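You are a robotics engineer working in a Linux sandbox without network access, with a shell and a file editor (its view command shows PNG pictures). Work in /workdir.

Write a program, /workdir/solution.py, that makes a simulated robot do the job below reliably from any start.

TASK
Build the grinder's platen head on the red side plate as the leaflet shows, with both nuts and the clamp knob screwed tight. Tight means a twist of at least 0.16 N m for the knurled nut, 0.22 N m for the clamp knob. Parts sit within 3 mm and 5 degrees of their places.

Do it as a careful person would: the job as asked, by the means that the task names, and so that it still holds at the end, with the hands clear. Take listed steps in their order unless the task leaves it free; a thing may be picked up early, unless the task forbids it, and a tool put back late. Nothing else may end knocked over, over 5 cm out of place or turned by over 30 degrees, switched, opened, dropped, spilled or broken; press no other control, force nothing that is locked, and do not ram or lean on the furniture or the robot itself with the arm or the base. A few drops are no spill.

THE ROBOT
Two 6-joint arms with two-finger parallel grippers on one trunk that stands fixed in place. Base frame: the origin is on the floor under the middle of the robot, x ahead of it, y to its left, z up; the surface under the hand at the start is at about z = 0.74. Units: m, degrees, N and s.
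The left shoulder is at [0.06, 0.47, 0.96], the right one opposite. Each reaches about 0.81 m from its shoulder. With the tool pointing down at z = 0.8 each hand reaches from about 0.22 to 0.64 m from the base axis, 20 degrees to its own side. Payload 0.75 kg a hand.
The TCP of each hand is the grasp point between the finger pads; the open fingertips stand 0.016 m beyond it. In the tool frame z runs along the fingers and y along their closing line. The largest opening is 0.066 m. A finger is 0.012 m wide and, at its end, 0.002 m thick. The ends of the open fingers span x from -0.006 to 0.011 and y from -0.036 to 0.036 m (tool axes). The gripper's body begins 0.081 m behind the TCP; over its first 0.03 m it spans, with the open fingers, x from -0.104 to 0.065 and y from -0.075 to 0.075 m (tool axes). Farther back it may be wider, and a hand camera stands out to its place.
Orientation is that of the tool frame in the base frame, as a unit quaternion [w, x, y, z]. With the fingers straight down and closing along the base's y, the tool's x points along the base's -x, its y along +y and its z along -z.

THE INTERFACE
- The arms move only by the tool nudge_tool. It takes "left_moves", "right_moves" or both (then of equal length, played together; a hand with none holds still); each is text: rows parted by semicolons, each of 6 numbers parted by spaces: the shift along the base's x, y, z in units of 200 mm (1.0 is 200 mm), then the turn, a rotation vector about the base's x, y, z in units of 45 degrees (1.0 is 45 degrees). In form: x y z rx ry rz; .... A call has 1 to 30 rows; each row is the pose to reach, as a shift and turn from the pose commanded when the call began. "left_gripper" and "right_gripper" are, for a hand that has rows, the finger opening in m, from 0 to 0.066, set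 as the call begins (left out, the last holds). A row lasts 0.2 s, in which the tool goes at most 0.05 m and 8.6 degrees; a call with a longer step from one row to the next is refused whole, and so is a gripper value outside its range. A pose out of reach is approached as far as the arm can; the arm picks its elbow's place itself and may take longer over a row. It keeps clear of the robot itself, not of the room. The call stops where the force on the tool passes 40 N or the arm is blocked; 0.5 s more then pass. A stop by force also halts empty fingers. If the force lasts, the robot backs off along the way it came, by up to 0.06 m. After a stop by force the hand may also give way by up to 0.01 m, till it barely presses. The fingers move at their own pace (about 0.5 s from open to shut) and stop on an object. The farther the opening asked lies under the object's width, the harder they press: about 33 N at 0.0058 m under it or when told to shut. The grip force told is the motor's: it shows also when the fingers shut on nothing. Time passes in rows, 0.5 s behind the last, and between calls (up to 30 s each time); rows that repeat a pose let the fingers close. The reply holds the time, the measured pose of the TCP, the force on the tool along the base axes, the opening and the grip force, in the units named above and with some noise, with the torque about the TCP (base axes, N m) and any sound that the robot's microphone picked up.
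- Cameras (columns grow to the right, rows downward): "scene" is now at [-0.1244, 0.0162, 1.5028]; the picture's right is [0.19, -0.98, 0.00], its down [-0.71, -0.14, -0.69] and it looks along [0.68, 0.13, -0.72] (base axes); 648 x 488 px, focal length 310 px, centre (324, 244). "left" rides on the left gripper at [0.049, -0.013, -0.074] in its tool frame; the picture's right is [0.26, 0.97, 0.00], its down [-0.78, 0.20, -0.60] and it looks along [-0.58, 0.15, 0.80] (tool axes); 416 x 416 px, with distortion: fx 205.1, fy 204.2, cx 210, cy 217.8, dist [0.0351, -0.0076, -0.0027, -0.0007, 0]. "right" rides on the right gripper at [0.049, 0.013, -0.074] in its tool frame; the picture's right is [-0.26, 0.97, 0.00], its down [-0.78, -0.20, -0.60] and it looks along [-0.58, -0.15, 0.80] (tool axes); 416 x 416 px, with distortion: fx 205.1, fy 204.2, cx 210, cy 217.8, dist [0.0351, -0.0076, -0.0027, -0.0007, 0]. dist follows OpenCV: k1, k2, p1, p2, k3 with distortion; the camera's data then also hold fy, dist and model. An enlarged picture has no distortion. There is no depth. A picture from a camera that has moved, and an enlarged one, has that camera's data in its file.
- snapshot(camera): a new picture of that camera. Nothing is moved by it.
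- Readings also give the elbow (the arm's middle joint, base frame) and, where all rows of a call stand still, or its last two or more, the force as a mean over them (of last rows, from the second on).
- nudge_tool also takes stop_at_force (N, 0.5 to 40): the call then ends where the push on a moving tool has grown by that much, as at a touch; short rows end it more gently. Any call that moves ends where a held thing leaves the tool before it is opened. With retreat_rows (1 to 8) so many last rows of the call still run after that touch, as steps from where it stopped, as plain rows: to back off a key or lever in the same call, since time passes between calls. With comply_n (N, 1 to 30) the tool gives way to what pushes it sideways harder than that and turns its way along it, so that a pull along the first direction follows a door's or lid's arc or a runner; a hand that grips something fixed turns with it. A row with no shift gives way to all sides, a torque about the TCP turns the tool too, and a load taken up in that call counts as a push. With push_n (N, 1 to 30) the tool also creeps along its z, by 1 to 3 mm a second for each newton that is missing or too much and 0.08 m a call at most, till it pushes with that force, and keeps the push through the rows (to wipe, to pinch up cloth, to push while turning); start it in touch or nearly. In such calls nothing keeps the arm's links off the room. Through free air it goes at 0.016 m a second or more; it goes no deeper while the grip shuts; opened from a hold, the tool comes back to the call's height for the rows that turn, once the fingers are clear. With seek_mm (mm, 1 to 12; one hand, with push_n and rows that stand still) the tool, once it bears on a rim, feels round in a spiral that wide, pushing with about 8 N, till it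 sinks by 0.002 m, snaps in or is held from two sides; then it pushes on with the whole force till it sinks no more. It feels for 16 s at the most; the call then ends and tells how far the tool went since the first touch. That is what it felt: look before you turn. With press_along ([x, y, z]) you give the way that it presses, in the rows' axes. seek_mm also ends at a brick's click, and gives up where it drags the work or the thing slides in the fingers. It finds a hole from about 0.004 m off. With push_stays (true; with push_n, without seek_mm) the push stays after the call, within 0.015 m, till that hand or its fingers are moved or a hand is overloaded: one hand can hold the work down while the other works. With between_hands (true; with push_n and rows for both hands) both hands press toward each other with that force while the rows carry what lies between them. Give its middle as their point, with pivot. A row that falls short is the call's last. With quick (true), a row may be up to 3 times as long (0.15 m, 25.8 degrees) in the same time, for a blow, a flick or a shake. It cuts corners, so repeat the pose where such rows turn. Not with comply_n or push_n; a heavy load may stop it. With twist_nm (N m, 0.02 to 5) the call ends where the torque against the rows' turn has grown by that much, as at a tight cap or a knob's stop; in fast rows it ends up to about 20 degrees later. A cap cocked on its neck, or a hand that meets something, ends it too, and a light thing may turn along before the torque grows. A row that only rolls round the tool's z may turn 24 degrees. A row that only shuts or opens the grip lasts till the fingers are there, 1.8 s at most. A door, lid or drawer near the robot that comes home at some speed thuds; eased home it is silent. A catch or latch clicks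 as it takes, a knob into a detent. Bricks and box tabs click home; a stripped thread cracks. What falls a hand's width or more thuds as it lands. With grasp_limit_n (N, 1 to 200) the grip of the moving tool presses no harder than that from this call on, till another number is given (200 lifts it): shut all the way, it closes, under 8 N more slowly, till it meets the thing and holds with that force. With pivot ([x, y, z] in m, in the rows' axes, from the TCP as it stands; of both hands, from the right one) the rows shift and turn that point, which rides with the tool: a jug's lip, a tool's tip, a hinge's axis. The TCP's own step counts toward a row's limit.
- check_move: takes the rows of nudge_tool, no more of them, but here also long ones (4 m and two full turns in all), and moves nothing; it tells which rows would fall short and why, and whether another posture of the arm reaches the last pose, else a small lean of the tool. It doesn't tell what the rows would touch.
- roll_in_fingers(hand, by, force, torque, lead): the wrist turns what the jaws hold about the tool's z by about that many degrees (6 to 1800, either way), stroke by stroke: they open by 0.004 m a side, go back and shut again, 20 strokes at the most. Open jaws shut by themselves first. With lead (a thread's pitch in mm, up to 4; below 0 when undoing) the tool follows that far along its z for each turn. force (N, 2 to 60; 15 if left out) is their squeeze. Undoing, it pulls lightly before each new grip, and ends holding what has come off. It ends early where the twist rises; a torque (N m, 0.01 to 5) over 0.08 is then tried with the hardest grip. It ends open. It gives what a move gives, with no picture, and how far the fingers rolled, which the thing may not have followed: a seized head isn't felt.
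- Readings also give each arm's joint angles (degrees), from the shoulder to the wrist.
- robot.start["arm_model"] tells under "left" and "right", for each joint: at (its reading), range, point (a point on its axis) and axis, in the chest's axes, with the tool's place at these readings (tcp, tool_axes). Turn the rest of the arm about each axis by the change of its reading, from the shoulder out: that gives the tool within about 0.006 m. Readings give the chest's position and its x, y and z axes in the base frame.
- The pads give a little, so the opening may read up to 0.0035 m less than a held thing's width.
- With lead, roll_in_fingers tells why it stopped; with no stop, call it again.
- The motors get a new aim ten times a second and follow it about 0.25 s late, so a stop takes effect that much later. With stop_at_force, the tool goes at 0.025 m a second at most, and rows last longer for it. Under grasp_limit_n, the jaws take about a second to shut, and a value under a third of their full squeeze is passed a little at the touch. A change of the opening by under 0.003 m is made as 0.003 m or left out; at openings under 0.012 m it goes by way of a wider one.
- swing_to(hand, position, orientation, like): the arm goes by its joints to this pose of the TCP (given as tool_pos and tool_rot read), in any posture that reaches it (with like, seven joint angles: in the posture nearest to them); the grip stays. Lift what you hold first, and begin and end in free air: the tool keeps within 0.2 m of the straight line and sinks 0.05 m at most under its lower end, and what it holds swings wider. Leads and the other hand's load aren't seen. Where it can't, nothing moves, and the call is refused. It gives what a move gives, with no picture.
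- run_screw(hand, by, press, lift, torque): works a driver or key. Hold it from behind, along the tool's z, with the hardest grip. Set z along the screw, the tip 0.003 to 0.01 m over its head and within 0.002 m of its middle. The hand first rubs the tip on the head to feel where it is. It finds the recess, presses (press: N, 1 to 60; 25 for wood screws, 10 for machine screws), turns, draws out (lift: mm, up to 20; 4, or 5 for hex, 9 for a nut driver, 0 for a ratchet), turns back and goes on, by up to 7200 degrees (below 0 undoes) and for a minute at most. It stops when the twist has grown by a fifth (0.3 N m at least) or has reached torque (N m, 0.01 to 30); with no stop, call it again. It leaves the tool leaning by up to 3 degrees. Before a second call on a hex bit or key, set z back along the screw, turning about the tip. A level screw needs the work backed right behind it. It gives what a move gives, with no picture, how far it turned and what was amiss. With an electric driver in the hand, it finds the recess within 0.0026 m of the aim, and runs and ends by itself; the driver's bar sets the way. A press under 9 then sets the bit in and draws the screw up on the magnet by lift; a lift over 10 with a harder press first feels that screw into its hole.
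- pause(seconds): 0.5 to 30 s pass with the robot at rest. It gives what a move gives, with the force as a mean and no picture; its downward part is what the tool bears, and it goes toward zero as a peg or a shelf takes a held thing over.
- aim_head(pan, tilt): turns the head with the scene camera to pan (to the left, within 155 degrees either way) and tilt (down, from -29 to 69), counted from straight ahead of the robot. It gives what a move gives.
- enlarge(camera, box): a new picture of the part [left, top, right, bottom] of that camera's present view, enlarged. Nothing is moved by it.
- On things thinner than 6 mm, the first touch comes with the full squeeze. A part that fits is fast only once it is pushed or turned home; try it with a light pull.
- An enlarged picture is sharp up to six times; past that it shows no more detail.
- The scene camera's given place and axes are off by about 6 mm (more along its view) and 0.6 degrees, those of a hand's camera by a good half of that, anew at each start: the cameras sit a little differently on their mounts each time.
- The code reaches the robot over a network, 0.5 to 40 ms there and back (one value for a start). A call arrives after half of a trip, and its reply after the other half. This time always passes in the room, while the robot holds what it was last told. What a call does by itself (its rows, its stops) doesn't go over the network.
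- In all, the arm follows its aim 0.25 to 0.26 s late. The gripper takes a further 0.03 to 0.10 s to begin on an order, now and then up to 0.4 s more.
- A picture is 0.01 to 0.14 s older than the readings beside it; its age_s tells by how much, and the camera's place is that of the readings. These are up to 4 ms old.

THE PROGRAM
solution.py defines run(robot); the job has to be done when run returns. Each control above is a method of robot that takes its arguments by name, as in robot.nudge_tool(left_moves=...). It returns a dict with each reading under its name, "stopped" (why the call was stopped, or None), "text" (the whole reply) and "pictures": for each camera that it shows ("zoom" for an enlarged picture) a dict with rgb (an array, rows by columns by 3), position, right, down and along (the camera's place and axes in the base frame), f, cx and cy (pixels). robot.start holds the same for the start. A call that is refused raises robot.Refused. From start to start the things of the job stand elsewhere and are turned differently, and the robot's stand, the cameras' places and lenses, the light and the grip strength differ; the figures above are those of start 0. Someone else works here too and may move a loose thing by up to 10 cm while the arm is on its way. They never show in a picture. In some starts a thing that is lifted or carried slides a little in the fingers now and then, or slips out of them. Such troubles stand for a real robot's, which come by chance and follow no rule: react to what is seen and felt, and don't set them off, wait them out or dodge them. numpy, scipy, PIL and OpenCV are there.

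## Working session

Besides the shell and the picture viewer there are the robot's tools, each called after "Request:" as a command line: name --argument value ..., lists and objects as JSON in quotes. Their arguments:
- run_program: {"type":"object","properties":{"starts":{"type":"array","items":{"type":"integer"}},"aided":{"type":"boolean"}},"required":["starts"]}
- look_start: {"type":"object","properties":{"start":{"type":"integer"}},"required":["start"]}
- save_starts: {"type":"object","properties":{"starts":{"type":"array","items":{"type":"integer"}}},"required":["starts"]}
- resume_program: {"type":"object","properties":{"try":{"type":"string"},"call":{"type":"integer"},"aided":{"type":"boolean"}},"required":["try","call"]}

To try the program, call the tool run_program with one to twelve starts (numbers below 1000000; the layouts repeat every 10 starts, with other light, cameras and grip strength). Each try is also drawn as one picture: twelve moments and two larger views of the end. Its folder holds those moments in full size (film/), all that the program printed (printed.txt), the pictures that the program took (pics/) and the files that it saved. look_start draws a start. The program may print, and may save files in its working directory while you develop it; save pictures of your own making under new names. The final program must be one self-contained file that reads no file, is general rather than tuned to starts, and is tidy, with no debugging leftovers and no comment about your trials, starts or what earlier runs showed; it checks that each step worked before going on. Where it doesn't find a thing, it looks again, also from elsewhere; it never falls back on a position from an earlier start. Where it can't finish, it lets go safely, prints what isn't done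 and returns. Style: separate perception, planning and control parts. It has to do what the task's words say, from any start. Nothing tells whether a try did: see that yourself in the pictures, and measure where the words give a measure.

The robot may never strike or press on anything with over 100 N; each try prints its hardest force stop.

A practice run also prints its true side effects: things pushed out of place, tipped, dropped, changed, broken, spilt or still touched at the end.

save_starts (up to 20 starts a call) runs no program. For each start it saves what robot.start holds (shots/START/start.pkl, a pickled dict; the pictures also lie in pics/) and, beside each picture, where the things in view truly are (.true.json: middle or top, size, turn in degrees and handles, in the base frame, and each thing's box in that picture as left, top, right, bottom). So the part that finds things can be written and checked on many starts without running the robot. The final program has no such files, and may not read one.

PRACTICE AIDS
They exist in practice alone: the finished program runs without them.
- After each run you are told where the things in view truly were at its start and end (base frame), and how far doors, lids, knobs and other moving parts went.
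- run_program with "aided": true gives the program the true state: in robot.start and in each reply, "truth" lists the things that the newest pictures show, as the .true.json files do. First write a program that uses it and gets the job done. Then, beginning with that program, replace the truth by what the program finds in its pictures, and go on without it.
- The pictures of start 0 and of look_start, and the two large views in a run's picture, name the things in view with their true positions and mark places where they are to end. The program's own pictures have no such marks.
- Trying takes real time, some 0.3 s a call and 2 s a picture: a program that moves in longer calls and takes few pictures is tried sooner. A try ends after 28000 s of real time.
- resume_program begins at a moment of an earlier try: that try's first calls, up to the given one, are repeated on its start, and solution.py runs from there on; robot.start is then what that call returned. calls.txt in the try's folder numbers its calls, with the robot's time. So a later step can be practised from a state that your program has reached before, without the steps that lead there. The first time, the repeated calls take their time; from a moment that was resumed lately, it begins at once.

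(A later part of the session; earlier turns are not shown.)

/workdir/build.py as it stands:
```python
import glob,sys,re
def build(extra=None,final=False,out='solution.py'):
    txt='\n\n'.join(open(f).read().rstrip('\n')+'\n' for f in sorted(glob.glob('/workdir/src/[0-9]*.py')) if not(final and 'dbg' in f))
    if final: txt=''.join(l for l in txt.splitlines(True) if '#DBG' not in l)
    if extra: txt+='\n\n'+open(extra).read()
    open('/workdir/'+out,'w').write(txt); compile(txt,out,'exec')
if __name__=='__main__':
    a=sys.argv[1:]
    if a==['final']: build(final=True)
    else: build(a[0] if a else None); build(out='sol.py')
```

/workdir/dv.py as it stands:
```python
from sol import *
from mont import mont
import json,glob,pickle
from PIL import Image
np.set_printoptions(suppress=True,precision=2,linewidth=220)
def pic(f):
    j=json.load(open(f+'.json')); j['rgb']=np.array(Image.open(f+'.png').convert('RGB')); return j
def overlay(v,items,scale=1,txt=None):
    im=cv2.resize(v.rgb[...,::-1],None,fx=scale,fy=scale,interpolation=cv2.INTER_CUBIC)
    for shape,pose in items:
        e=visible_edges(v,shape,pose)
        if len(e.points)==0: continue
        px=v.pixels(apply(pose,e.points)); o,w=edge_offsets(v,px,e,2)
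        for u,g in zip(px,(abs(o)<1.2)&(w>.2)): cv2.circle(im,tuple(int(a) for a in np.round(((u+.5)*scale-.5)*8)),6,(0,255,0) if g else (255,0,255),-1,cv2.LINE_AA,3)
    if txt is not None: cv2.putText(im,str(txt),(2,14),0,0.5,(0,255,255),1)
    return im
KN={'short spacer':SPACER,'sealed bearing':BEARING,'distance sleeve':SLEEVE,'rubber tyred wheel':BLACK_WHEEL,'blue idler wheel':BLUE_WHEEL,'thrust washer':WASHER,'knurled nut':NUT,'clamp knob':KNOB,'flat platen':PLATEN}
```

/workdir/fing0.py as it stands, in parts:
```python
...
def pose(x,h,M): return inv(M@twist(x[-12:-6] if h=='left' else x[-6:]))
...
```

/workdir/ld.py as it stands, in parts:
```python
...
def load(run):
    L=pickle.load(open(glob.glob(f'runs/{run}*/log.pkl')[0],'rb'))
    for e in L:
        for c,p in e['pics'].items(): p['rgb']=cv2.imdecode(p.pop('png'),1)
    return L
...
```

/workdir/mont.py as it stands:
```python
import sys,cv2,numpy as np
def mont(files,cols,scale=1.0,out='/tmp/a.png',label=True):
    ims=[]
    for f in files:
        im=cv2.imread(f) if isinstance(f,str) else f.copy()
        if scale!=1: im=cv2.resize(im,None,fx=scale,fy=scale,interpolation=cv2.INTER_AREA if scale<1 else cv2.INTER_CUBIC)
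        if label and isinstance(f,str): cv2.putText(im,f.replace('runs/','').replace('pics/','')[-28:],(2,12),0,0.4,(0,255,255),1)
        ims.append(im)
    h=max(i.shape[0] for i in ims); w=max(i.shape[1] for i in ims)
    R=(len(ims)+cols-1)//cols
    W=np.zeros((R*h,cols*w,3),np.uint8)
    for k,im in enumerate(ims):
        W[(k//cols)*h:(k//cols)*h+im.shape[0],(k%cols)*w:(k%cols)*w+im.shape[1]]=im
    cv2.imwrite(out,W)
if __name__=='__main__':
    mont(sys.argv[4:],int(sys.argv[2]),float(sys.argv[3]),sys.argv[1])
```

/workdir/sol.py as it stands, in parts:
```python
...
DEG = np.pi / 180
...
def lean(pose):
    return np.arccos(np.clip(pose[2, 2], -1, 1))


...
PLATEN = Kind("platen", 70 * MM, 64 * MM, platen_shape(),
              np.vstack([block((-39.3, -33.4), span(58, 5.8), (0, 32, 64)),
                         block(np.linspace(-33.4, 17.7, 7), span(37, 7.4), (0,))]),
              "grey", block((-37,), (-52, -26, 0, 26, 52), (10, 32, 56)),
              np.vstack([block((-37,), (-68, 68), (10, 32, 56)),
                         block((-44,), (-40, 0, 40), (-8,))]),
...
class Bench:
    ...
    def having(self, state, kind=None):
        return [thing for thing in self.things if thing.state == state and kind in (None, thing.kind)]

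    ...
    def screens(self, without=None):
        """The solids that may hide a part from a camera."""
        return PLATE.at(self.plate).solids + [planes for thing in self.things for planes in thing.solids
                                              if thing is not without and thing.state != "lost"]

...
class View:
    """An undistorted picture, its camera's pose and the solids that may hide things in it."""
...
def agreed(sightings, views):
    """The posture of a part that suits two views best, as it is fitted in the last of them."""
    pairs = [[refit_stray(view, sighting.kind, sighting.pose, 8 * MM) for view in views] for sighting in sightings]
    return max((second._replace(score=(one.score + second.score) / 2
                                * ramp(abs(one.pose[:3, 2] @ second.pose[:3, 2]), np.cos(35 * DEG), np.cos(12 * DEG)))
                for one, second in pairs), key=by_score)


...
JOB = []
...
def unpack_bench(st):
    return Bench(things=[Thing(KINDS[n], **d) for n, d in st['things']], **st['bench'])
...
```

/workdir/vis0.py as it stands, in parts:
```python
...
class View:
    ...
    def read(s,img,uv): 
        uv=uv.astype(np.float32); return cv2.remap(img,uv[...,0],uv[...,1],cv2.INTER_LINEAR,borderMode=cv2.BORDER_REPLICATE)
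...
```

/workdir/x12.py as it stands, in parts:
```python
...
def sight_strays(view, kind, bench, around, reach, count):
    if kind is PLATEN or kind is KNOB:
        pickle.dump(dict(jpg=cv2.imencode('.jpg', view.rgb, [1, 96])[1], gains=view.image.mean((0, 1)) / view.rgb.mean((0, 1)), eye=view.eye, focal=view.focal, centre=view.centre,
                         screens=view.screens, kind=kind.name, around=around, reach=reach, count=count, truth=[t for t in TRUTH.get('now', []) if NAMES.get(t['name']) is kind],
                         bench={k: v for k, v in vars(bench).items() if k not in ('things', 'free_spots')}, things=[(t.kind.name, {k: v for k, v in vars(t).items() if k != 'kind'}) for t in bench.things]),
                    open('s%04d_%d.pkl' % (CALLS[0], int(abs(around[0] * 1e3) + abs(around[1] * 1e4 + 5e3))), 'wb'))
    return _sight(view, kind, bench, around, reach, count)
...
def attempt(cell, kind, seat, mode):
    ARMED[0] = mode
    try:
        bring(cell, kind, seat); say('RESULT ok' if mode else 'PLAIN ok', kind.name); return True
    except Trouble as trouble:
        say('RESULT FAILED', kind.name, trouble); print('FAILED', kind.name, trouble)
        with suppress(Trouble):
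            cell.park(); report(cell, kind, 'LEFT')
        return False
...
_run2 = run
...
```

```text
truly, at the start (base frame, m): short spacer middle [0.409, 0.233, 0.763], turned -96.0 degrees; sealed bearing middle [0.422, 0.357, 0.762], turned -96.0 degrees; distance sleeve middle [0.452, -0.095, 0.775], turned -93.0 degrees; rubber tyred wheel middle [0.382, -0.292, 0.764], turned -77.0 degrees; sealed bearing middle [0.484, 0.35, 0.762], turned -96.0 degrees; short spacer middle [0.471, 0.227, 0.763], turned -96.0 degrees; sealed bearing middle [0.416, 0.295, 0.762], turned -96.0 degrees; distance sleeve middle [0.449, -0.157, 0.775], turned -93.0 degrees; blue idler wheel middle [0.639, -0.301, 0.764], turned -71.0 degrees; sealed bearing middle [0.478, 0.289, 0.762], turned -96.0 degrees; thrust washer middle [0.539, 0.282, 0.759], turned -96.0 degrees; flat platen middle [0.652, -0.174, 0.772], turned -96.0 degrees; knurled nut middle [0.391, -0.092, 0.764], turned -93.0 degrees; knurled nut middle [0.387, -0.154, 0.764], turned -93.0 degrees; clamp knob middle [0.533, 0.221, 0.795], turned -96.0 degrees; sleeve board middle [0.42, -0.125, 0.754], turned -93.0 degrees
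truly, at the end (base frame, m): short spacer middle [0.409, 0.234, 0.763], turned -96.0 degrees; sealed bearing middle [0.422, 0.357, 0.762], turned -96.0 degrees; distance sleeve middle [0.452, -0.095, 0.775], turned -93.0 degrees; rubber tyred wheel middle [0.382, -0.292, 0.764], turned -77.0 degrees; sealed bearing middle [0.484, 0.35, 0.762], turned -96.0 degrees; short spacer middle [0.471, 0.228, 0.788], turned -96.0 degrees; sealed bearing middle [0.416, 0.295, 0.762], turned -96.0 degrees; distance sleeve middle [0.449, -0.157, 0.775], turned -93.0 degrees; blue idler wheel middle [0.639, -0.301, 0.764], turned -71.0 degrees; sealed bearing middle [0.477, 0.289, 0.762], turned -96.0 degrees; thrust washer middle [0.539, 0.282, 0.759], turned -96.0 degrees; flat platen middle [0.652, -0.174, 0.772], turned -96.0 degrees; knurled nut middle [0.391, -0.092, 0.764], turned -93.0 degrees; knurled nut middle [0.387, -0.154, 0.764], turned -93.0 degrees; clamp knob middle [0.533, 0.221, 0.795], turned -96.0 degrees; bearing board middle [0.477, 0.289, 0.755], turned -96.0 degrees
Traceback (most recent call last):
  File "solution.py", line 2395, in run
    _run2(robot)
    ~~~~~^^^^^^^
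  File "solution.py", line 2319, in run
    try: _run(robot)
         ~~~~^^^^^^^
  File "solution.py", line 2217, in run
    left = assemble(cell)
  File "solution.py", line 2379, in assemble
    if not attempt(cell, kind, seat, 0): return []
           ~~~~~~~^^^^^^^^^^^^^^^^^^^^^
  File "solution.py", line 2370, in attempt
    bring(cell, kind, seat); say('RESULT ok' if mode else 'PLAIN ok', kind.name); return True
    ~~~~~^^^^^^^^^^^^^^^^^^
  File "solution.py", line 2183, in bring
    handling.run()
    ~~~~~~~~~~~~^^
  File "solution.py", line 1807, in run
    self.pick()
    ~~~~~~~~~^^
  File "solution.py", line 1878, in pick
    self.look_in_hand()
    ~~~~~~~~~~~~~~~~~^^
  File "solution.py", line 1837, in look_in_hand
    true_pose(arm, thing)  #DBG
    ~~~~~~~~~^^^^^^^^^^^^
  File "solution.py", line 2275, in true_pose
    P = JOB[0].bench.plate[:3, 3]; c = c + [0.49 - P[0], 0.1 * (P[1] > 0.05) - P[1], 0]
        ~~~^^^
IndexError: list index out of range

start 611: the program crashed; ended at 116 s after 59 calls; force stops 0; side effects: gh spacer0 is still touched; picture: runs/035_start611/film.png
truly, at the start (base frame, m): short spacer middle [0.37, 0.104, 0.763], turned -67.0 degrees; sealed bearing middle [0.32, 0.218, 0.762], turned -67.0 degrees; distance sleeve middle [0.518, -0.157, 0.775], turned -110.0 degrees; rubber tyred wheel middle [0.498, -0.313, 0.764], turned -117.0 degrees; sealed bearing middle [0.377, 0.243, 0.762], turned -67.0 degrees; thrust washer middle [0.434, 0.267, 0.759], turned -67.0 degrees; short spacer middle [0.427, 0.129, 0.763], turned -67.0 degrees; sealed bearing middle [0.345, 0.161, 0.762], turned -67.0 degrees; distance sleeve middle [0.497, -0.216, 0.775], turned -110.0 degrees; blue idler wheel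 middle [0.606, -0.333, 0.764], turned -127.0 degrees; sealed bearing middle [0.402, 0.186, 0.762], turned -67.0 degrees; thrust washer middle [0.459, 0.211, 0.759], turned -67.0 degrees; flat platen middle [0.657, -0.168, 0.772], turned -86.0 degrees; knurled nut middle [0.46, -0.136, 0.764], turned -110.0 degrees; knurled nut middle [0.439, -0.195, 0.764], turned -110.0 degrees; clamp knob middle [0.483, 0.154, 0.795], turned -67.0 degrees
truly, at the end (base frame, m): short spacer middle [0.369, 0.103, 0.788], turned -66.0 degrees; sealed bearing middle [0.32, 0.218, 0.762], turned -67.0 degrees; distance sleeve middle [0.518, -0.157, 0.775], turned -110.0 degrees; rubber tyred wheel middle [0.498, -0.313, 0.764], turned -117.0 degrees; sealed bearing middle [0.377, 0.243, 0.762], turned -67.0 degrees; thrust washer middle [0.434, 0.267, 0.759], turned -67.0 degrees; short spacer middle [0.427, 0.129, 0.763], turned -67.0 degrees; sealed bearing middle [0.345, 0.161, 0.762], turned -67.0 degrees; distance sleeve middle [0.497, -0.216, 0.775], turned -110.0 degrees; blue idler wheel middle [0.606, -0.333, 0.764], turned -127.0 degrees; sealed bearing middle [0.402, 0.186, 0.762], turned -67.0 degrees; thrust washer middle [0.459, 0.211, 0.759], turned -67.0 degrees; flat platen middle [0.657, -0.168, 0.772], turned -86.0 degrees; knurled nut middle [0.46, -0.136, 0.764], turned -110.0 degrees; knurled nut middle [0.439, -0.195, 0.764], turned -110.0 degrees; clamp knob middle [0.483, 0.154, 0.795], turned -67.0 degrees
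Traceback (most recent call last):
  File "solution.py", line 2395, in run
    _run2(robot)
    ~~~~~^^^^^^^
  File "solution.py", line 2319, in run
    try: _run(robot)
         ~~~~^^^^^^^
  File "solution.py", line 2217, in run
    left = assemble(cell)
  File "solution.py", line 2379, in assemble
    if not attempt(cell, kind, seat, 0): return []
           ~~~~~~~^^^^^^^^^^^^^^^^^^^^^
  File "solution.py", line 2370, in attempt
    bring(cell, kind, seat); say('RESULT ok' if mode else 'PLAIN ok', kind.name); return True
    ~~~~~^^^^^^^^^^^^^^^^^^
  File "solution.py", line 2183, in bring
    handling.run()
    ~~~~~~~~~~~~^^
  File "solution.py", line 1807, in run
    self.pick()
    ~~~~~~~~~^^
  File "solution.py", line 1878, in pick
    self.look_in_hand()
    ~~~~~~~~~~~~~~~~~^^
  File "solution.py", line 1837, in look_in_hand
    true_pose(arm, thing)  #DBG
    ~~~~~~~~~^^^^^^^^^^^^
  File "solution.py", line 2275, in true_pose
    P = JOB[0].bench.plate[:3, 3]; c = c + [0.49 - P[0], 0.1 * (P[1] > 0.05) - P[1], 0]
        ~~~^^^
IndexError: list index out of range
```

```bash
cd /workdir && python3 - <<'EOF'
s=open('x12.py').read()
s=s.replace("    ARMED[0] = mode\n    try:","    ARMED[0] = mode; JOB[:] = [cell]\n    try:")
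s=s.replace("    _run2(robot)","    try: _run2(robot)\n    except (Exception, Overrun) as e: print('HARNESS CRASH', repr(e))")
open('x12.py','w').write(s)
EOF
rm -rf runs/035_*; python3 build.py x12.py
# exercise the new perception paths offline once
cat > /tmp/t.py <<'EOF'
import sys; sys.path.insert(0,'/workdir')
from dv import *
import time
run='runs/034_start537'
st=pickle.load(open(sorted(glob.glob('%s/ck*_spacer.pkl'%run))[0],'rb')); b=unpack_bench(st)
p=pic(run+'/pics/013_zoom'); v=View(p,st['scene']['gains']); v.eye=st['job']['scene_eye']
th=b.having('loose',PLATEN)[0]; th.state='lost'; v.screens=b.screens(); t0=time.time()
S=sight_strays(v,PLATEN,b,th.middle,.2,2); print(time.time()-t0,th.place,[(round(s.score,2),s.pose[:3,3].round(3),int(lean(s.pose)/DEG)) for s in S[:5]])
print(agreed(S[:3],(v,v)).score)
EOF
python3 /tmp/t.py
```

```text
9.283944129943848 [ 0.66 -0.08  0.74] [(np.float64(1.0), array([ 0.66, -0.08,  0.74]), 0), (np.float64(1.0), array([ 0.65, -0.08,  0.75]), 0), (np.float64(1.0), array([ 0.65, -0.08,  0.74]), 0), (np.float64(1.0), array([ 0.65, -0.08,  0.75]), 0), (np.float64(0.88), array([ 0.64, -0.08,  0.76]), 2)]
1.0
```

Request:
run_program --starts '[600,601,602,603,604,605,606,607,608,609,610,611]' --aided true

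```text
start 600: the program ran to its end; ended at 2737 s after 1300 calls; force stops 0; side effects: none; picture: runs/036_start600/film.png
truly, at the start (base frame, m): short spacer middle [0.409, 0.233, 0.763], turned -96.0 degrees; sealed bearing middle [0.422, 0.357, 0.762], turned -96.0 degrees; distance sleeve middle [0.452, -0.095, 0.775], turned -93.0 degrees; rubber tyred wheel middle [0.382, -0.292, 0.764], turned -77.0 degrees; sealed bearing middle [0.484, 0.35, 0.762], turned -96.0 degrees; short spacer middle [0.471, 0.227, 0.763], turned -96.0 degrees; sealed bearing middle [0.416, 0.295, 0.762], turned -96.0 degrees; distance sleeve middle [0.449, -0.157, 0.775], turned -93.0 degrees; blue idler wheel middle [0.639, -0.301, 0.764], turned -71.0 degrees; sealed bearing middle [0.478, 0.289, 0.762], turned -96.0 degrees; thrust washer middle [0.539, 0.282, 0.759], turned -96.0 degrees; flat platen middle [0.652, -0.174, 0.772], turned -96.0 degrees; knurled nut middle [0.391, -0.092, 0.764], turned -93.0 degrees; knurled nut middle [0.387, -0.154, 0.764], turned -93.0 degrees; clamp knob middle [0.533, 0.221, 0.795], turned -96.0 degrees; sleeve board middle [0.42, -0.125, 0.754], turned -93.0 degrees
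truly, at the end (base frame, m): short spacer middle [0.49, -0.09, 0.802], turned -166.0 degrees; sealed bearing middle [0.49, 0.09, 0.813], turned -118.0 degrees; distance sleeve middle [0.49, -0.09, 0.836], turned -57.0 degrees; rubber tyred wheel middle [0.49, 0.09, 0.836], turned 0.0 degrees; short spacer middle [0.49, 0.09, 0.802], turned -109.0 degrees; sealed bearing middle [0.49, -0.09, 0.813], turned 179.0 degrees; distance sleeve middle [0.49, 0.09, 0.836], turned -16.0 degrees; blue idler wheel middle [0.49, -0.091, 0.836], turned -99.0 degrees; thrust washer middle [0.49, 0.09, 0.867], turned -88.0 degrees; flat platen middle [0.493, 0.0, 0.828], turned -90.0 degrees; knurled nut middle [0.49, 0.09, 0.885], turned -135.0 degrees; knurled nut middle [0.49, -0.09, 0.885], turned -148.0 degrees; clamp knob middle [0.504, 0.0, 0.85], turned -129.0 degrees
The platen head is built.

start 601: the program ran to its end; ended at 2027 s after 1277 calls; force stops 0; side effects: none; picture: runs/036_start601/film.png
truly, at the start (base frame, m): short spacer middle [0.37, 0.104, 0.763], turned -67.0 degrees; sealed bearing middle [0.32, 0.218, 0.762], turned -67.0 degrees; distance sleeve middle [0.518, -0.157, 0.775], turned -110.0 degrees; rubber tyred wheel middle [0.498, -0.313, 0.764], turned -117.0 degrees; sealed bearing middle [0.377, 0.243, 0.762], turned -67.0 degrees; thrust washer middle [0.434, 0.267, 0.759], turned -67.0 degrees; short spacer middle [0.427, 0.129, 0.763], turned -67.0 degrees; sealed bearing middle [0.345, 0.161, 0.762], turned -67.0 degrees; distance sleeve middle [0.497, -0.216, 0.775], turned -110.0 degrees; blue idler wheel middle [0.606, -0.333, 0.764], turned -127.0 degrees; sealed bearing middle [0.402, 0.186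, 0.762], turned -67.0 degrees; thrust washer middle [0.459, 0.211, 0.759], turned -67.0 degrees; flat platen middle [0.657, -0.168, 0.772], turned -86.0 degrees; knurled nut middle [0.46, -0.136, 0.764], turned -110.0 degrees; knurled nut middle [0.439, -0.195, 0.764], turned -110.0 degrees; clamp knob middle [0.483, 0.154, 0.795], turned -67.0 degrees
truly, at the end (base frame, m): short spacer middle [0.49, 0.09, 0.802], turned -57.0 degrees; sealed bearing middle [0.49, -0.09, 0.859], turned -133.0 degrees; rubber tyred wheel middle [0.49, 0.09, 0.836], turned -27.0 degrees; sealed bearing middle [0.49, 0.09, 0.859], turned -67.0 degrees; thrust washer middle [0.49, 0.09, 0.867], turned -78.0 degrees; short spacer middle [0.49, -0.09, 0.802], turned -106.0 degrees; sealed bearing middle [0.49, -0.09, 0.813], turned -76.0 degrees; blue idler wheel middle [0.49, -0.09, 0.836], turned -145.0 degrees; sealed bearing middle [0.49, 0.09, 0.813], turned -67.0 degrees; thrust washer middle [0.49, -0.09, 0.867], turned -67.0 degrees; flat platen middle [0.311, -0.014, 0.772], turned -90.0 degrees; knurled nut middle [0.49, -0.09, 0.885], turned -158.0 degrees; knurled nut middle [0.49, 0.09, 0.885], turned -78.0 degrees; clamp knob middle [0.483, 0.152, 0.795], turned -67.0 degrees
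FAILED platen the platen does not get there
The platen head is built.

start 602: the program ran to its end; ended at 1694 s after 904 calls; force stops 0; side effects: none; picture: runs/036_start602/film.png
truly, at the start (base frame, m): short spacer middle [0.483, 0.184, 0.763], turned -98.0 degrees; sealed bearing middle [0.499, 0.306, 0.762], turned -98.0 degrees; distance sleeve middle [0.438, -0.114, 0.775], turned -58.0 degrees; rubber tyred wheel middle [0.499, -0.318, 0.764], turned -96.0 degrees; sealed bearing middle [0.561, 0.298, 0.762], turned -98.0 degrees; thrust washer middle [0.622, 0.29, 0.759], turned -98.0 degrees; short spacer middle [0.544, 0.175, 0.763], turned -98.0 degrees; sealed bearing middle [0.491, 0.245, 0.762], turned -98.0 degrees; distance sleeve middle [0.471, -0.167, 0.775], turned -58.0 degrees; blue idler wheel middle [0.611, -0.374, 0.764], turned -60.0 degrees; sealed bearing middle [0.553, 0.237, 0.762], turned -98.0 degrees; thrust washer middle [0.614, 0.228, 0.759], turned -98.0 degrees; flat platen middle [0.616, -0.199, 0.772], turned -87.0 degrees; knurled nut middle [0.385, -0.147, 0.764], turned -58.0 degrees; knurled nut middle [0.418, -0.2, 0.764], turned -58.0 degrees; clamp knob middle [0.606, 0.167, 0.795], turned -98.0 degrees
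truly, at the end (base frame, m): short spacer middle [0.49, 0.09, 0.802], turned -112.0 degrees; sealed bearing middle [0.49, 0.09, 0.813], turned -120.0 degrees; rubber tyred wheel middle [0.49, 0.09, 0.836], turned -6.0 degrees; sealed bearing middle [0.49, -0.09, 0.859], turned -139.0 degrees; thrust washer middle [0.49, -0.09, 0.867], turned -152.0 degrees; short spacer middle [0.49, -0.09, 0.802], turned 75.0 degrees; sealed bearing middle [0.49, -0.09, 0.813], turned -174.0 degrees; blue idler wheel middle [0.49, -0.09, 0.836], turned -76.0 degrees; sealed bearing middle [0.49, 0.09, 0.859], turned -98.0 degrees; thrust washer middle [0.49, 0.09, 0.867], turned -79.0 degrees; flat platen middle [0.494, 0.0, 0.828], turned -90.0 degrees; knurled nut middle [0.49, 0.09, 0.885], turned -98.0 degrees; knurled nut middle [0.49, -0.09, 0.885], turned -112.0 degrees; clamp knob middle [0.504, 0.0, 0.85], turned -143.0 degrees
The platen head is built.

start 603: the program ran to its end; ended at 2859 s after 1085 calls; force stops 0; side effects: none; picture: runs/036_start603/film.png
truly, at the start (base frame, m): sealed bearing middle [0.51, 0.454, 0.762], turned -126.0 degrees; distance sleeve middle [0.532, -0.072, 0.775], turned -118.0 degrees; rubber tyred wheel middle [0.414, -0.253, 0.764], turned -57.0 degrees; sealed bearing middle [0.56, 0.418, 0.762], turned -126.0 degrees; thrust washer middle [0.61, 0.381, 0.759], turned -126.0 degrees; short spacer middle [0.487, 0.317, 0.763], turned -126.0 degrees; sealed bearing middle [0.474, 0.404, 0.762], turned -126.0 degrees; distance sleeve middle [0.504, -0.127, 0.775], turned -118.0 degrees; blue idler wheel middle [0.658, -0.241, 0.764], turned -77.0 degrees; sealed bearing middle [0.524, 0.367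, 0.762], turned -126.0 degrees; thrust washer middle [0.574, 0.331, 0.759], turned -126.0 degrees; flat platen middle [0.628, -0.129, 0.772], turned -97.0 degrees; knurled nut middle [0.478, -0.043, 0.764], turned -118.0 degrees; knurled nut middle [0.449, -0.098, 0.764], turned -118.0 degrees; clamp knob middle [0.538, 0.281, 0.795], turned -126.0 degrees; sleeve board middle [0.491, -0.085, 0.754], turned -118.0 degrees
truly, at the end (base frame, m): rubber tyred wheel middle [0.49, 0.19, 0.836], turned 13.0 degrees; sealed bearing middle [0.49, 0.01, 0.813], turned 178.0 degrees; thrust washer middle [0.49, 0.19, 0.867], turned -101.0 degrees; short spacer middle [0.49, 0.19, 0.802], turned -139.0 degrees; blue idler wheel middle [0.491, 0.01, 0.836], turned -27.0 degrees; sealed bearing middle [0.49, 0.01, 0.859], turned 167.0 degrees; thrust washer middle [0.49, 0.01, 0.867], turned -120.0 degrees; flat platen middle [0.292, 0.003, 0.769], turned -90.0 degrees; knurled nut middle [0.49, 0.01, 0.885], turned -173.0 degrees; knurled nut middle [0.49, 0.19, 0.885], turned 150.0 degrees; clamp knob middle [0.538, 0.28, 0.795], turned -126.0 degrees; bearing board middle [0.524, 0.367, 0.755], turned -126.0 degrees
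FAILED platen the platen is not found
The platen head is built.

start 604: the program ran to its end; ended at 2121 s after 1310 calls; force stops 0; side effects: none; picture: runs/036_start604/film.png
truly, at the start (base frame, m): short spacer middle [0.374, 0.353, 0.763], turned -119.0 degrees; sealed bearing middle [0.434, 0.462, 0.762], turned -119.0 degrees; distance sleeve middle [0.476, -0.078, 0.775], turned -107.0 degrees; rubber tyred wheel middle [0.613, -0.274, 0.764], turned -116.0 degrees; sealed bearing middle [0.488, 0.432, 0.762], turned -119.0 degrees; thrust washer middle [0.542, 0.402, 0.759], turned -119.0 degrees; short spacer middle [0.428, 0.323, 0.763], turned -119.0 degrees; sealed bearing middle [0.404, 0.408, 0.762], turned -119.0 degrees; distance sleeve middle [0.458, -0.137, 0.775], turned -107.0 degrees; blue idler wheel middle [0.575, -0.178, 0.764], turned -100.0 degrees; sealed bearing middle [0.458, 0.378, 0.762], turned -119.0 degrees; thrust washer middle [0.512, 0.348, 0.759], turned -119.0 degrees; flat platen middle [0.679, -0.15, 0.772], turned -111.0 degrees; knurled nut middle [0.417, -0.059, 0.764], turned -107.0 degrees; knurled nut middle [0.399, -0.119, 0.764], turned -107.0 degrees; clamp knob middle [0.482, 0.293, 0.795], turned -119.0 degrees
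truly, at the end (base frame, m): short spacer middle [0.49, 0.19, 0.802], turned -133.0 degrees; sealed bearing middle [0.49, 0.19, 0.859], turned -154.0 degrees; distance sleeve middle [0.49, 0.19, 0.836], turned -100.0 degrees; rubber tyred wheel middle [0.49, 0.19, 0.836], turned -40.0 degrees; sealed bearing middle [0.49, 0.01, 0.813], turned -137.0 degrees; thrust washer middle [0.49, 0.19, 0.867], turned -103.0 degrees; short spacer middle [0.49, 0.01, 0.802], turned -120.0 degrees; sealed bearing middle [0.49, 0.19, 0.813], turned -141.0 degrees; distance sleeve middle [0.49, 0.01, 0.836], turned -111.0 degrees; blue idler wheel middle [0.49, 0.01, 0.836], turned -83.0 degrees; sealed bearing middle [0.49, 0.01, 0.859], turned -139.0 degrees; thrust washer middle [0.49, 0.01, 0.867], turned -107.0 degrees; flat platen middle [0.31, 0.039, 0.772], turned -90.0 degrees; knurled nut middle [0.49, 0.19, 0.885], turned -180.0 degrees; knurled nut middle [0.49, 0.01, 0.885], turned -134.0 degrees; clamp knob middle [0.482, 0.294, 0.795], turned -119.0 degrees
FAILED platen the platen does not get there
The platen head is built.

start 605: the program ran to its end; ended at 2693 s after 1463 calls; force stops 0; side effects: none; picture: runs/036_start605/film.png
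truly, at the start (base frame, m): short spacer middle [0.473, 0.218, 0.763], turned -73.0 degrees; sealed bearing middle [0.437, 0.336, 0.762], turned -73.0 degrees; distance sleeve middle [0.576, -0.195, 0.775], turned -120.0 degrees; rubber tyred wheel middle [0.342, -0.33, 0.764], turned -124.0 degrees; sealed bearing middle [0.496, 0.354, 0.762], turned -73.0 degrees; short spacer middle [0.533, 0.236, 0.763], turned -73.0 degrees; sealed bearing middle [0.455, 0.277, 0.762], turned -73.0 degrees; distance sleeve middle [0.545, -0.248, 0.775], turned -120.0 degrees; blue idler wheel middle [0.562, -0.344, 0.764], turned -59.0 degrees; sealed bearing middle [0.514, 0.295, 0.762], turned -73.0 degrees; thrust washer middle [0.574, 0.313, 0.759], turned -73.0 degrees; flat platen middle [0.706, -0.24, 0.772], turned -79.0 degrees; knurled nut middle [0.522, -0.164, 0.764], turned -120.0 degrees; knurled nut middle [0.491, -0.217, 0.764], turned -120.0 degrees; clamp knob middle [0.592, 0.254, 0.795], turned -73.0 degrees; bearing board middle [0.514, 0.295, 0.755], turned -73.0 degrees
truly, at the end (base frame, m): short spacer middle [0.49, 0.09, 0.802], turned -85.0 degrees; sealed bearing middle [0.49, -0.09, 0.813], turned -162.0 degrees; rubber tyred wheel middle [0.49, 0.091, 0.836], turned -65.0 degrees; short spacer middle [0.49, -0.09, 0.802], turned 177.0 degrees; sealed bearing middle [0.49, 0.09, 0.859], turned -85.0 degrees; blue idler wheel middle [0.491, -0.09, 0.836], turned -78.0 degrees; sealed bearing middle [0.49, 0.09, 0.813], turned -95.0 degrees; thrust washer middle [0.49, -0.09, 0.867], turned -86.0 degrees; flat platen middle [0.312, -0.001, 0.772], turned -89.0 degrees; knurled nut middle [0.49, -0.09, 0.885], turned 170.0 degrees; knurled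 nut middle [0.49, 0.09, 0.885], turned -105.0 degrees; clamp knob middle [0.592, 0.254, 0.795], turned -73.0 degrees
FAILED platen the platen does not get there
The platen head is built.

start 606: the program ran to its end; ended at 2017 s after 860 calls; force stops 0; side effects: none; picture: runs/036_start606/film.png
truly, at the start (base frame, m): short spacer middle [0.459, 0.346, 0.763], turned -118.0 degrees; sealed bearing middle [0.516, 0.456, 0.762], turned -118.0 degrees; distance sleeve middle [0.47, -0.067, 0.775], turned -105.0 degrees; rubber tyred wheel middle [0.518, -0.302, 0.764], turned -92.0 degrees; sealed bearing middle [0.571, 0.427, 0.762], turned -118.0 degrees; thrust washer middle [0.626, 0.398, 0.759], turned -118.0 degrees; short spacer middle [0.514, 0.317, 0.763], turned -118.0 degrees; sealed bearing middle [0.488, 0.401, 0.762], turned -118.0 degrees; distance sleeve middle [0.454, -0.127, 0.775], turned -105.0 degrees; blue idler wheel middle [0.626, -0.263, 0.764], turned -109.0 degrees; sealed bearing middle [0.543, 0.372, 0.762], turned -118.0 degrees; thrust washer middle [0.598, 0.343, 0.759], turned -118.0 degrees; flat platen middle [0.613, -0.08, 0.772], turned -87.0 degrees; knurled nut middle [0.41, -0.051, 0.764], turned -105.0 degrees; knurled nut middle [0.394, -0.111, 0.764], turned -105.0 degrees; clamp knob middle [0.569, 0.288, 0.795], turned -118.0 degrees
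truly, at the end (base frame, m): short spacer middle [0.49, 0.19, 0.802], turned -131.0 degrees; distance sleeve middle [0.49, 0.19, 0.836], turned -97.0 degrees; rubber tyred wheel middle [0.49, 0.19, 0.836], turned -54.0 degrees; sealed bearing middle [0.49, 0.01, 0.859], turned 168.0 degrees; thrust washer middle [0.49, 0.19, 0.867], turned -90.0 degrees; short spacer middle [0.49, 0.01, 0.802], turned -176.0 degrees; sealed bearing middle [0.49, 0.19, 0.813], turned -139.0 degrees; blue idler wheel middle [0.49, 0.01, 0.836], turned -61.0 degrees; sealed bearing middle [0.49, 0.01, 0.813], turned -176.0 degrees; thrust washer middle [0.49, 0.01, 0.867], turned -114.0 degrees; flat platen middle [0.542, -0.101, 0.745], turned -154.0 degrees; knurled nut middle [0.49, 0.19, 0.885], turned -177.0 degrees; knurled nut middle [0.49, 0.01, 0.885], turned -132.0 degrees; clamp knob middle [0.569, 0.288, 0.795], turned -118.0 degrees; bearing board middle [0.543, 0.372, 0.755], turned -118.0 degrees
FAILED platen no hand gets at the platen
The platen head is built.

start 607: the program ran to its end; ended at 1904 s after 1042 calls; force stops 0; side effects: none; picture: runs/036_start607/film.png
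truly, at the start (base frame, m): short spacer middle [0.399, 0.28, 0.763], turned -74.0 degrees; sealed bearing middle [0.365, 0.4, 0.762], turned -74.0 degrees; distance sleeve middle [0.494, -0.029, 0.775], turned -71.0 degrees; rubber tyred wheel middle [0.476, -0.215, 0.764], turned -102.0 degrees; sealed bearing middle [0.424, 0.417, 0.762], turned -74.0 degrees; thrust washer middle [0.484, 0.434, 0.759], turned -74.0 degrees; short spacer middle [0.459, 0.298, 0.763], turned -74.0 degrees; sealed bearing middle [0.382, 0.34, 0.762], turned -74.0 degrees; distance sleeve middle [0.515, -0.088, 0.775], turned -71.0 degrees; blue idler wheel middle [0.567, -0.211, 0.764], turned -101.0 degrees; sealed bearing middle [0.441, 0.357, 0.762], turned -74.0 degrees; thrust washer middle [0.501, 0.375, 0.759], turned -74.0 degrees; flat platen middle [0.637, -0.076, 0.772], turned -103.0 degrees; knurled nut middle [0.436, -0.05, 0.764], turned -71.0 degrees; knurled nut middle [0.456, -0.108, 0.764], turned -71.0 degrees; clamp knob middle [0.518, 0.315, 0.795], turned -74.0 degrees
truly, at the end (base frame, m): short spacer middle [0.49, 0.19, 0.802], turned -87.0 degrees; sealed bearing middle [0.49, 0.01, 0.859], turned -87.0 degrees; rubber tyred wheel middle [0.49, 0.19, 0.836], turned -36.0 degrees; sealed bearing middle [0.49, 0.19, 0.813], turned -97.0 degrees; short spacer middle [0.49, 0.01, 0.802], turned -121.0 degrees; sealed bearing middle [0.49, 0.19, 0.859], turned -84.0 degrees; blue idler wheel middle [0.491, 0.01, 0.836], turned -86.0 degrees; thrust washer middle [0.49, 0.01, 0.867], turned -92.0 degrees; flat platen middle [0.494, 0.099, 0.828], turned -90.0 degrees; knurled nut middle [0.49, 0.19, 0.885], turned -148.0 degrees; knurled nut middle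 [0.49, 0.01, 0.885], turned -81.0 degrees; clamp knob middle [0.504, 0.1, 0.85], turned 165.0 degrees; bearing board middle [0.44, 0.358, 0.755], turned -74.0 degrees
The platen head is built.

start 608: the program ran to its end; ended at 2135 s after 1086 calls; force stops 0; side effects: none; picture: runs/036_start608/film.png
truly, at the start (base frame, m): short spacer middle [0.466, 0.255, 0.763], turned -81.0 degrees; sealed bearing middle [0.447, 0.377, 0.762], turned -81.0 degrees; distance sleeve middle [0.469, -0.053, 0.775], turned -79.0 degrees; rubber tyred wheel middle [0.491, -0.253, 0.764], turned -79.0 degrees; sealed bearing middle [0.508, 0.387, 0.762], turned -81.0 degrees; thrust washer middle [0.569, 0.397, 0.759], turned -81.0 degrees; short spacer middle [0.528, 0.265, 0.763], turned -81.0 degrees; sealed bearing middle [0.457, 0.316, 0.762], turned -81.0 degrees; distance sleeve middle [0.481, -0.113, 0.775], turned -79.0 degrees; blue idler wheel middle [0.638, -0.213, 0.764], turned -89.0 degrees; sealed bearing middle [0.518, 0.326, 0.762], turned -81.0 degrees; thrust washer middle [0.579, 0.336, 0.759], turned -81.0 degrees; flat platen middle [0.628, -0.078, 0.772], turned -99.0 degrees; knurled nut middle [0.408, -0.064, 0.764], turned -79.0 degrees; knurled nut middle [0.42, -0.125, 0.764], turned -79.0 degrees; clamp knob middle [0.589, 0.274, 0.795], turned -81.0 degrees
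truly, at the end (base frame, m): short spacer middle [0.49, 0.19, 0.802], turned -83.0 degrees; rubber tyred wheel middle [0.49, 0.19, 0.836], turned -70.0 degrees; sealed bearing middle [0.49, 0.19, 0.859], turned -114.0 degrees; thrust washer middle [0.49, 0.19, 0.867], turned -52.0 degrees; short spacer middle [0.49, 0.01, 0.802], turned -88.0 degrees; sealed bearing middle [0.49, 0.01, 0.859], turned -73.0 degrees; blue idler wheel middle [0.49, 0.01, 0.836], turned -41.0 degrees; sealed bearing middle [0.49, 0.01, 0.813], turned -88.0 degrees; thrust washer middle [0.49, 0.01, 0.867], turned -92.0 degrees; flat platen middle [0.494, 0.099, 0.828], turned -90.0 degrees; knurled nut middle [0.49, 0.19, 0.885], turned -147.0 degrees; knurled nut middle [0.49, 0.01, 0.885], turned -103.0 degrees; clamp knob middle [0.576, 0.171, 0.754], turned 105.0 degrees; bearing board middle [0.518, 0.326, 0.755], turned -81.0 degrees
FAILED clamp knob no hand gets at the clamp knob
The platen head is built.

start 609: the program ran to its end; ended at 2570 s after 1213 calls; force stops 1, the hardest at 40 N; side effects: none; picture: runs/036_start609/film.png
truly, at the start (base frame, m): short spacer middle [0.483, 0.274, 0.763], turned -88.0 degrees; sealed bearing middle [0.478, 0.398, 0.762], turned -88.0 degrees; distance sleeve middle [0.49, -0.103, 0.775], turned -120.0 degrees; rubber tyred wheel middle [0.489, -0.298, 0.764], turned -96.0 degrees; sealed bearing middle [0.54, 0.4, 0.762], turned -88.0 degrees; short spacer middle [0.545, 0.276, 0.763], turned -88.0 degrees; sealed bearing middle [0.481, 0.336, 0.762], turned -88.0 degrees; distance sleeve middle [0.459, -0.156, 0.775], turned -120.0 degrees; blue idler wheel middle [0.656, -0.266, 0.764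], turned -92.0 degrees; sealed bearing middle [0.542, 0.338, 0.762], turned -88.0 degrees; thrust washer middle [0.604, 0.341, 0.759], turned -88.0 degrees; flat platen middle [0.643, -0.093, 0.772], turned -113.0 degrees; knurled nut middle [0.437, -0.071, 0.764], turned -120.0 degrees; knurled nut middle [0.405, -0.125, 0.764], turned -120.0 degrees; clamp knob middle [0.607, 0.279, 0.795], turned -88.0 degrees; sleeve board middle [0.448, -0.114, 0.754], turned -120.0 degrees
truly, at the end (base frame, m): short spacer middle [0.49, 0.19, 0.802], turned -92.0 degrees; sealed bearing middle [0.49, 0.19, 0.813], turned -111.0 degrees; distance sleeve middle [0.49, 0.19, 0.836], turned -114.0 degrees; rubber tyred wheel middle [0.491, 0.189, 0.836], turned -19.0 degrees; short spacer middle [0.49, 0.01, 0.802], turned -117.0 degrees; sealed bearing middle [0.49, 0.19, 0.859], turned -79.0 degrees; distance sleeve middle [0.49, 0.01, 0.836], turned -88.0 degrees; blue idler wheel middle [0.49, 0.01, 0.836], turned -44.0 degrees; sealed bearing middle [0.49, 0.01, 0.859], turned -167.0 degrees; thrust washer middle [0.49, 0.19, 0.867], turned -61.0 degrees; flat platen middle [0.494, 0.1, 0.828], turned -90.0 degrees; knurled nut middle [0.49, 0.19, 0.885], turned 151.0 degrees; knurled nut middle [0.49, 0.01, 0.885], turned -148.0 degrees; clamp knob middle [0.504, 0.1, 0.85], turned 106.0 degrees; bearing board middle [0.541, 0.338, 0.755], turned -88.0 degrees
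The platen head is built.

start 610: the program ran to its end; ended at 2815 s after 1146 calls; force stops 0; side effects: none; picture: runs/036_start610/film.png
truly, at the start (base frame, m): short spacer middle [0.409, 0.233, 0.763], turned -96.0 degrees; sealed bearing middle [0.422, 0.357, 0.762], turned -96.0 degrees; distance sleeve middle [0.452, -0.095, 0.775], turned -93.0 degrees; rubber tyred wheel middle [0.382, -0.292, 0.764], turned -77.0 degrees; sealed bearing middle [0.484, 0.35, 0.762], turned -96.0 degrees; short spacer middle [0.471, 0.227, 0.763], turned -96.0 degrees; sealed bearing middle [0.416, 0.295, 0.762], turned -96.0 degrees; distance sleeve middle [0.449, -0.157, 0.775], turned -93.0 degrees; blue idler wheel middle [0.639, -0.301, 0.764], turned -71.0 degrees; sealed bearing middle [0.478, 0.289, 0.762], turned -96.0 degrees; thrust washer middle [0.539, 0.282, 0.759], turned -96.0 degrees; flat platen middle [0.652, -0.174, 0.772], turned -96.0 degrees; knurled nut middle [0.391, -0.092, 0.764], turned -93.0 degrees; knurled nut middle [0.387, -0.154, 0.764], turned -93.0 degrees; clamp knob middle [0.533, 0.221, 0.795], turned -96.0 degrees; sleeve board middle [0.42, -0.125, 0.754], turned -93.0 degrees
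truly, at the end (base frame, m): short spacer middle [0.49, -0.09, 0.802], turned -176.0 degrees; sealed bearing middle [0.49, 0.09, 0.813], turned -118.0 degrees; distance sleeve middle [0.49, -0.09, 0.836], turned -54.0 degrees; rubber tyred wheel middle [0.49, 0.091, 0.836], turned 0.0 degrees; sealed bearing middle [0.49, 0.09, 0.859], turned -120.0 degrees; short spacer middle [0.49, 0.09, 0.802], turned -109.0 degrees; sealed bearing middle [0.49, -0.09, 0.813], turned -176.0 degrees; distance sleeve middle [0.49, 0.09, 0.836], turned -16.0 degrees; blue idler wheel middle [0.491, -0.09, 0.836], turned -92.0 degrees; thrust washer middle [0.49, 0.09, 0.867], turned -88.0 degrees; flat platen middle [0.58, -0.125, 0.793], turned -69.0 degrees; knurled nut middle [0.49, 0.09, 0.885], turned -134.0 degrees; knurled nut middle [0.49, -0.09, 0.885], turned -144.0 degrees; clamp knob middle [0.532, 0.221, 0.795], turned -96.0 degrees; bearing board middle [0.477, 0.289, 0.755], turned -96.0 degrees
FAILED platen no hand gets at the platen
The platen head is built.

start 611: the program ran to its end; ended at 2090 s after 1286 calls; force stops 0; side effects: none; picture: runs/036_start611/film.png
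truly, at the start (base frame, m): short spacer middle [0.37, 0.104, 0.763], turned -67.0 degrees; sealed bearing middle [0.32, 0.218, 0.762], turned -67.0 degrees; distance sleeve middle [0.518, -0.157, 0.775], turned -110.0 degrees; rubber tyred wheel middle [0.498, -0.313, 0.764], turned -117.0 degrees; sealed bearing middle [0.377, 0.243, 0.762], turned -67.0 degrees; thrust washer middle [0.434, 0.267, 0.759], turned -67.0 degrees; short spacer middle [0.427, 0.129, 0.763], turned -67.0 degrees; sealed bearing middle [0.345, 0.161, 0.762], turned -67.0 degrees; distance sleeve middle [0.497, -0.216, 0.775], turned -110.0 degrees; blue idler wheel middle [0.606, -0.333, 0.764], turned -127.0 degrees; sealed bearing middle [0.402, 0.186, 0.762], turned -67.0 degrees; thrust washer middle [0.459, 0.211, 0.759], turned -67.0 degrees; flat platen middle [0.657, -0.168, 0.772], turned -86.0 degrees; knurled nut middle [0.46, -0.136, 0.764], turned -110.0 degrees; knurled nut middle [0.439, -0.195, 0.764], turned -110.0 degrees; clamp knob middle [0.483, 0.154, 0.795], turned -67.0 degrees
truly, at the end (base frame, m): short spacer middle [0.49, 0.09, 0.802], turned -58.0 degrees; sealed bearing middle [0.49, -0.09, 0.859], turned -139.0 degrees; rubber tyred wheel middle [0.49, 0.089, 0.836], turned -28.0 degrees; sealed bearing middle [0.49, 0.09, 0.859], turned -59.0 degrees; thrust washer middle [0.49, 0.09, 0.867], turned -78.0 degrees; short spacer middle [0.49, -0.09, 0.802], turned -66.0 degrees; sealed bearing middle [0.49, -0.09, 0.813], turned -66.0 degrees; blue idler wheel middle [0.49, -0.09, 0.836], turned -146.0 degrees; sealed bearing middle [0.49, 0.09, 0.813], turned -68.0 degrees; thrust washer middle [0.49, -0.09, 0.867], turned -136.0 degrees;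 flat platen middle [0.316, -0.018, 0.772], turned -90.0 degrees; knurled nut middle [0.49, -0.09, 0.885], turned -166.0 degrees; knurled nut middle [0.49, 0.09, 0.885], turned -78.0 degrees; clamp knob middle [0.482, 0.154, 0.795], turned -66.0 degrees
FAILED platen the left hand was stopped: stopped in row 5 (left hand): the held thing left the tool; the commanded pose is now the measured one
The platen head is built.
```

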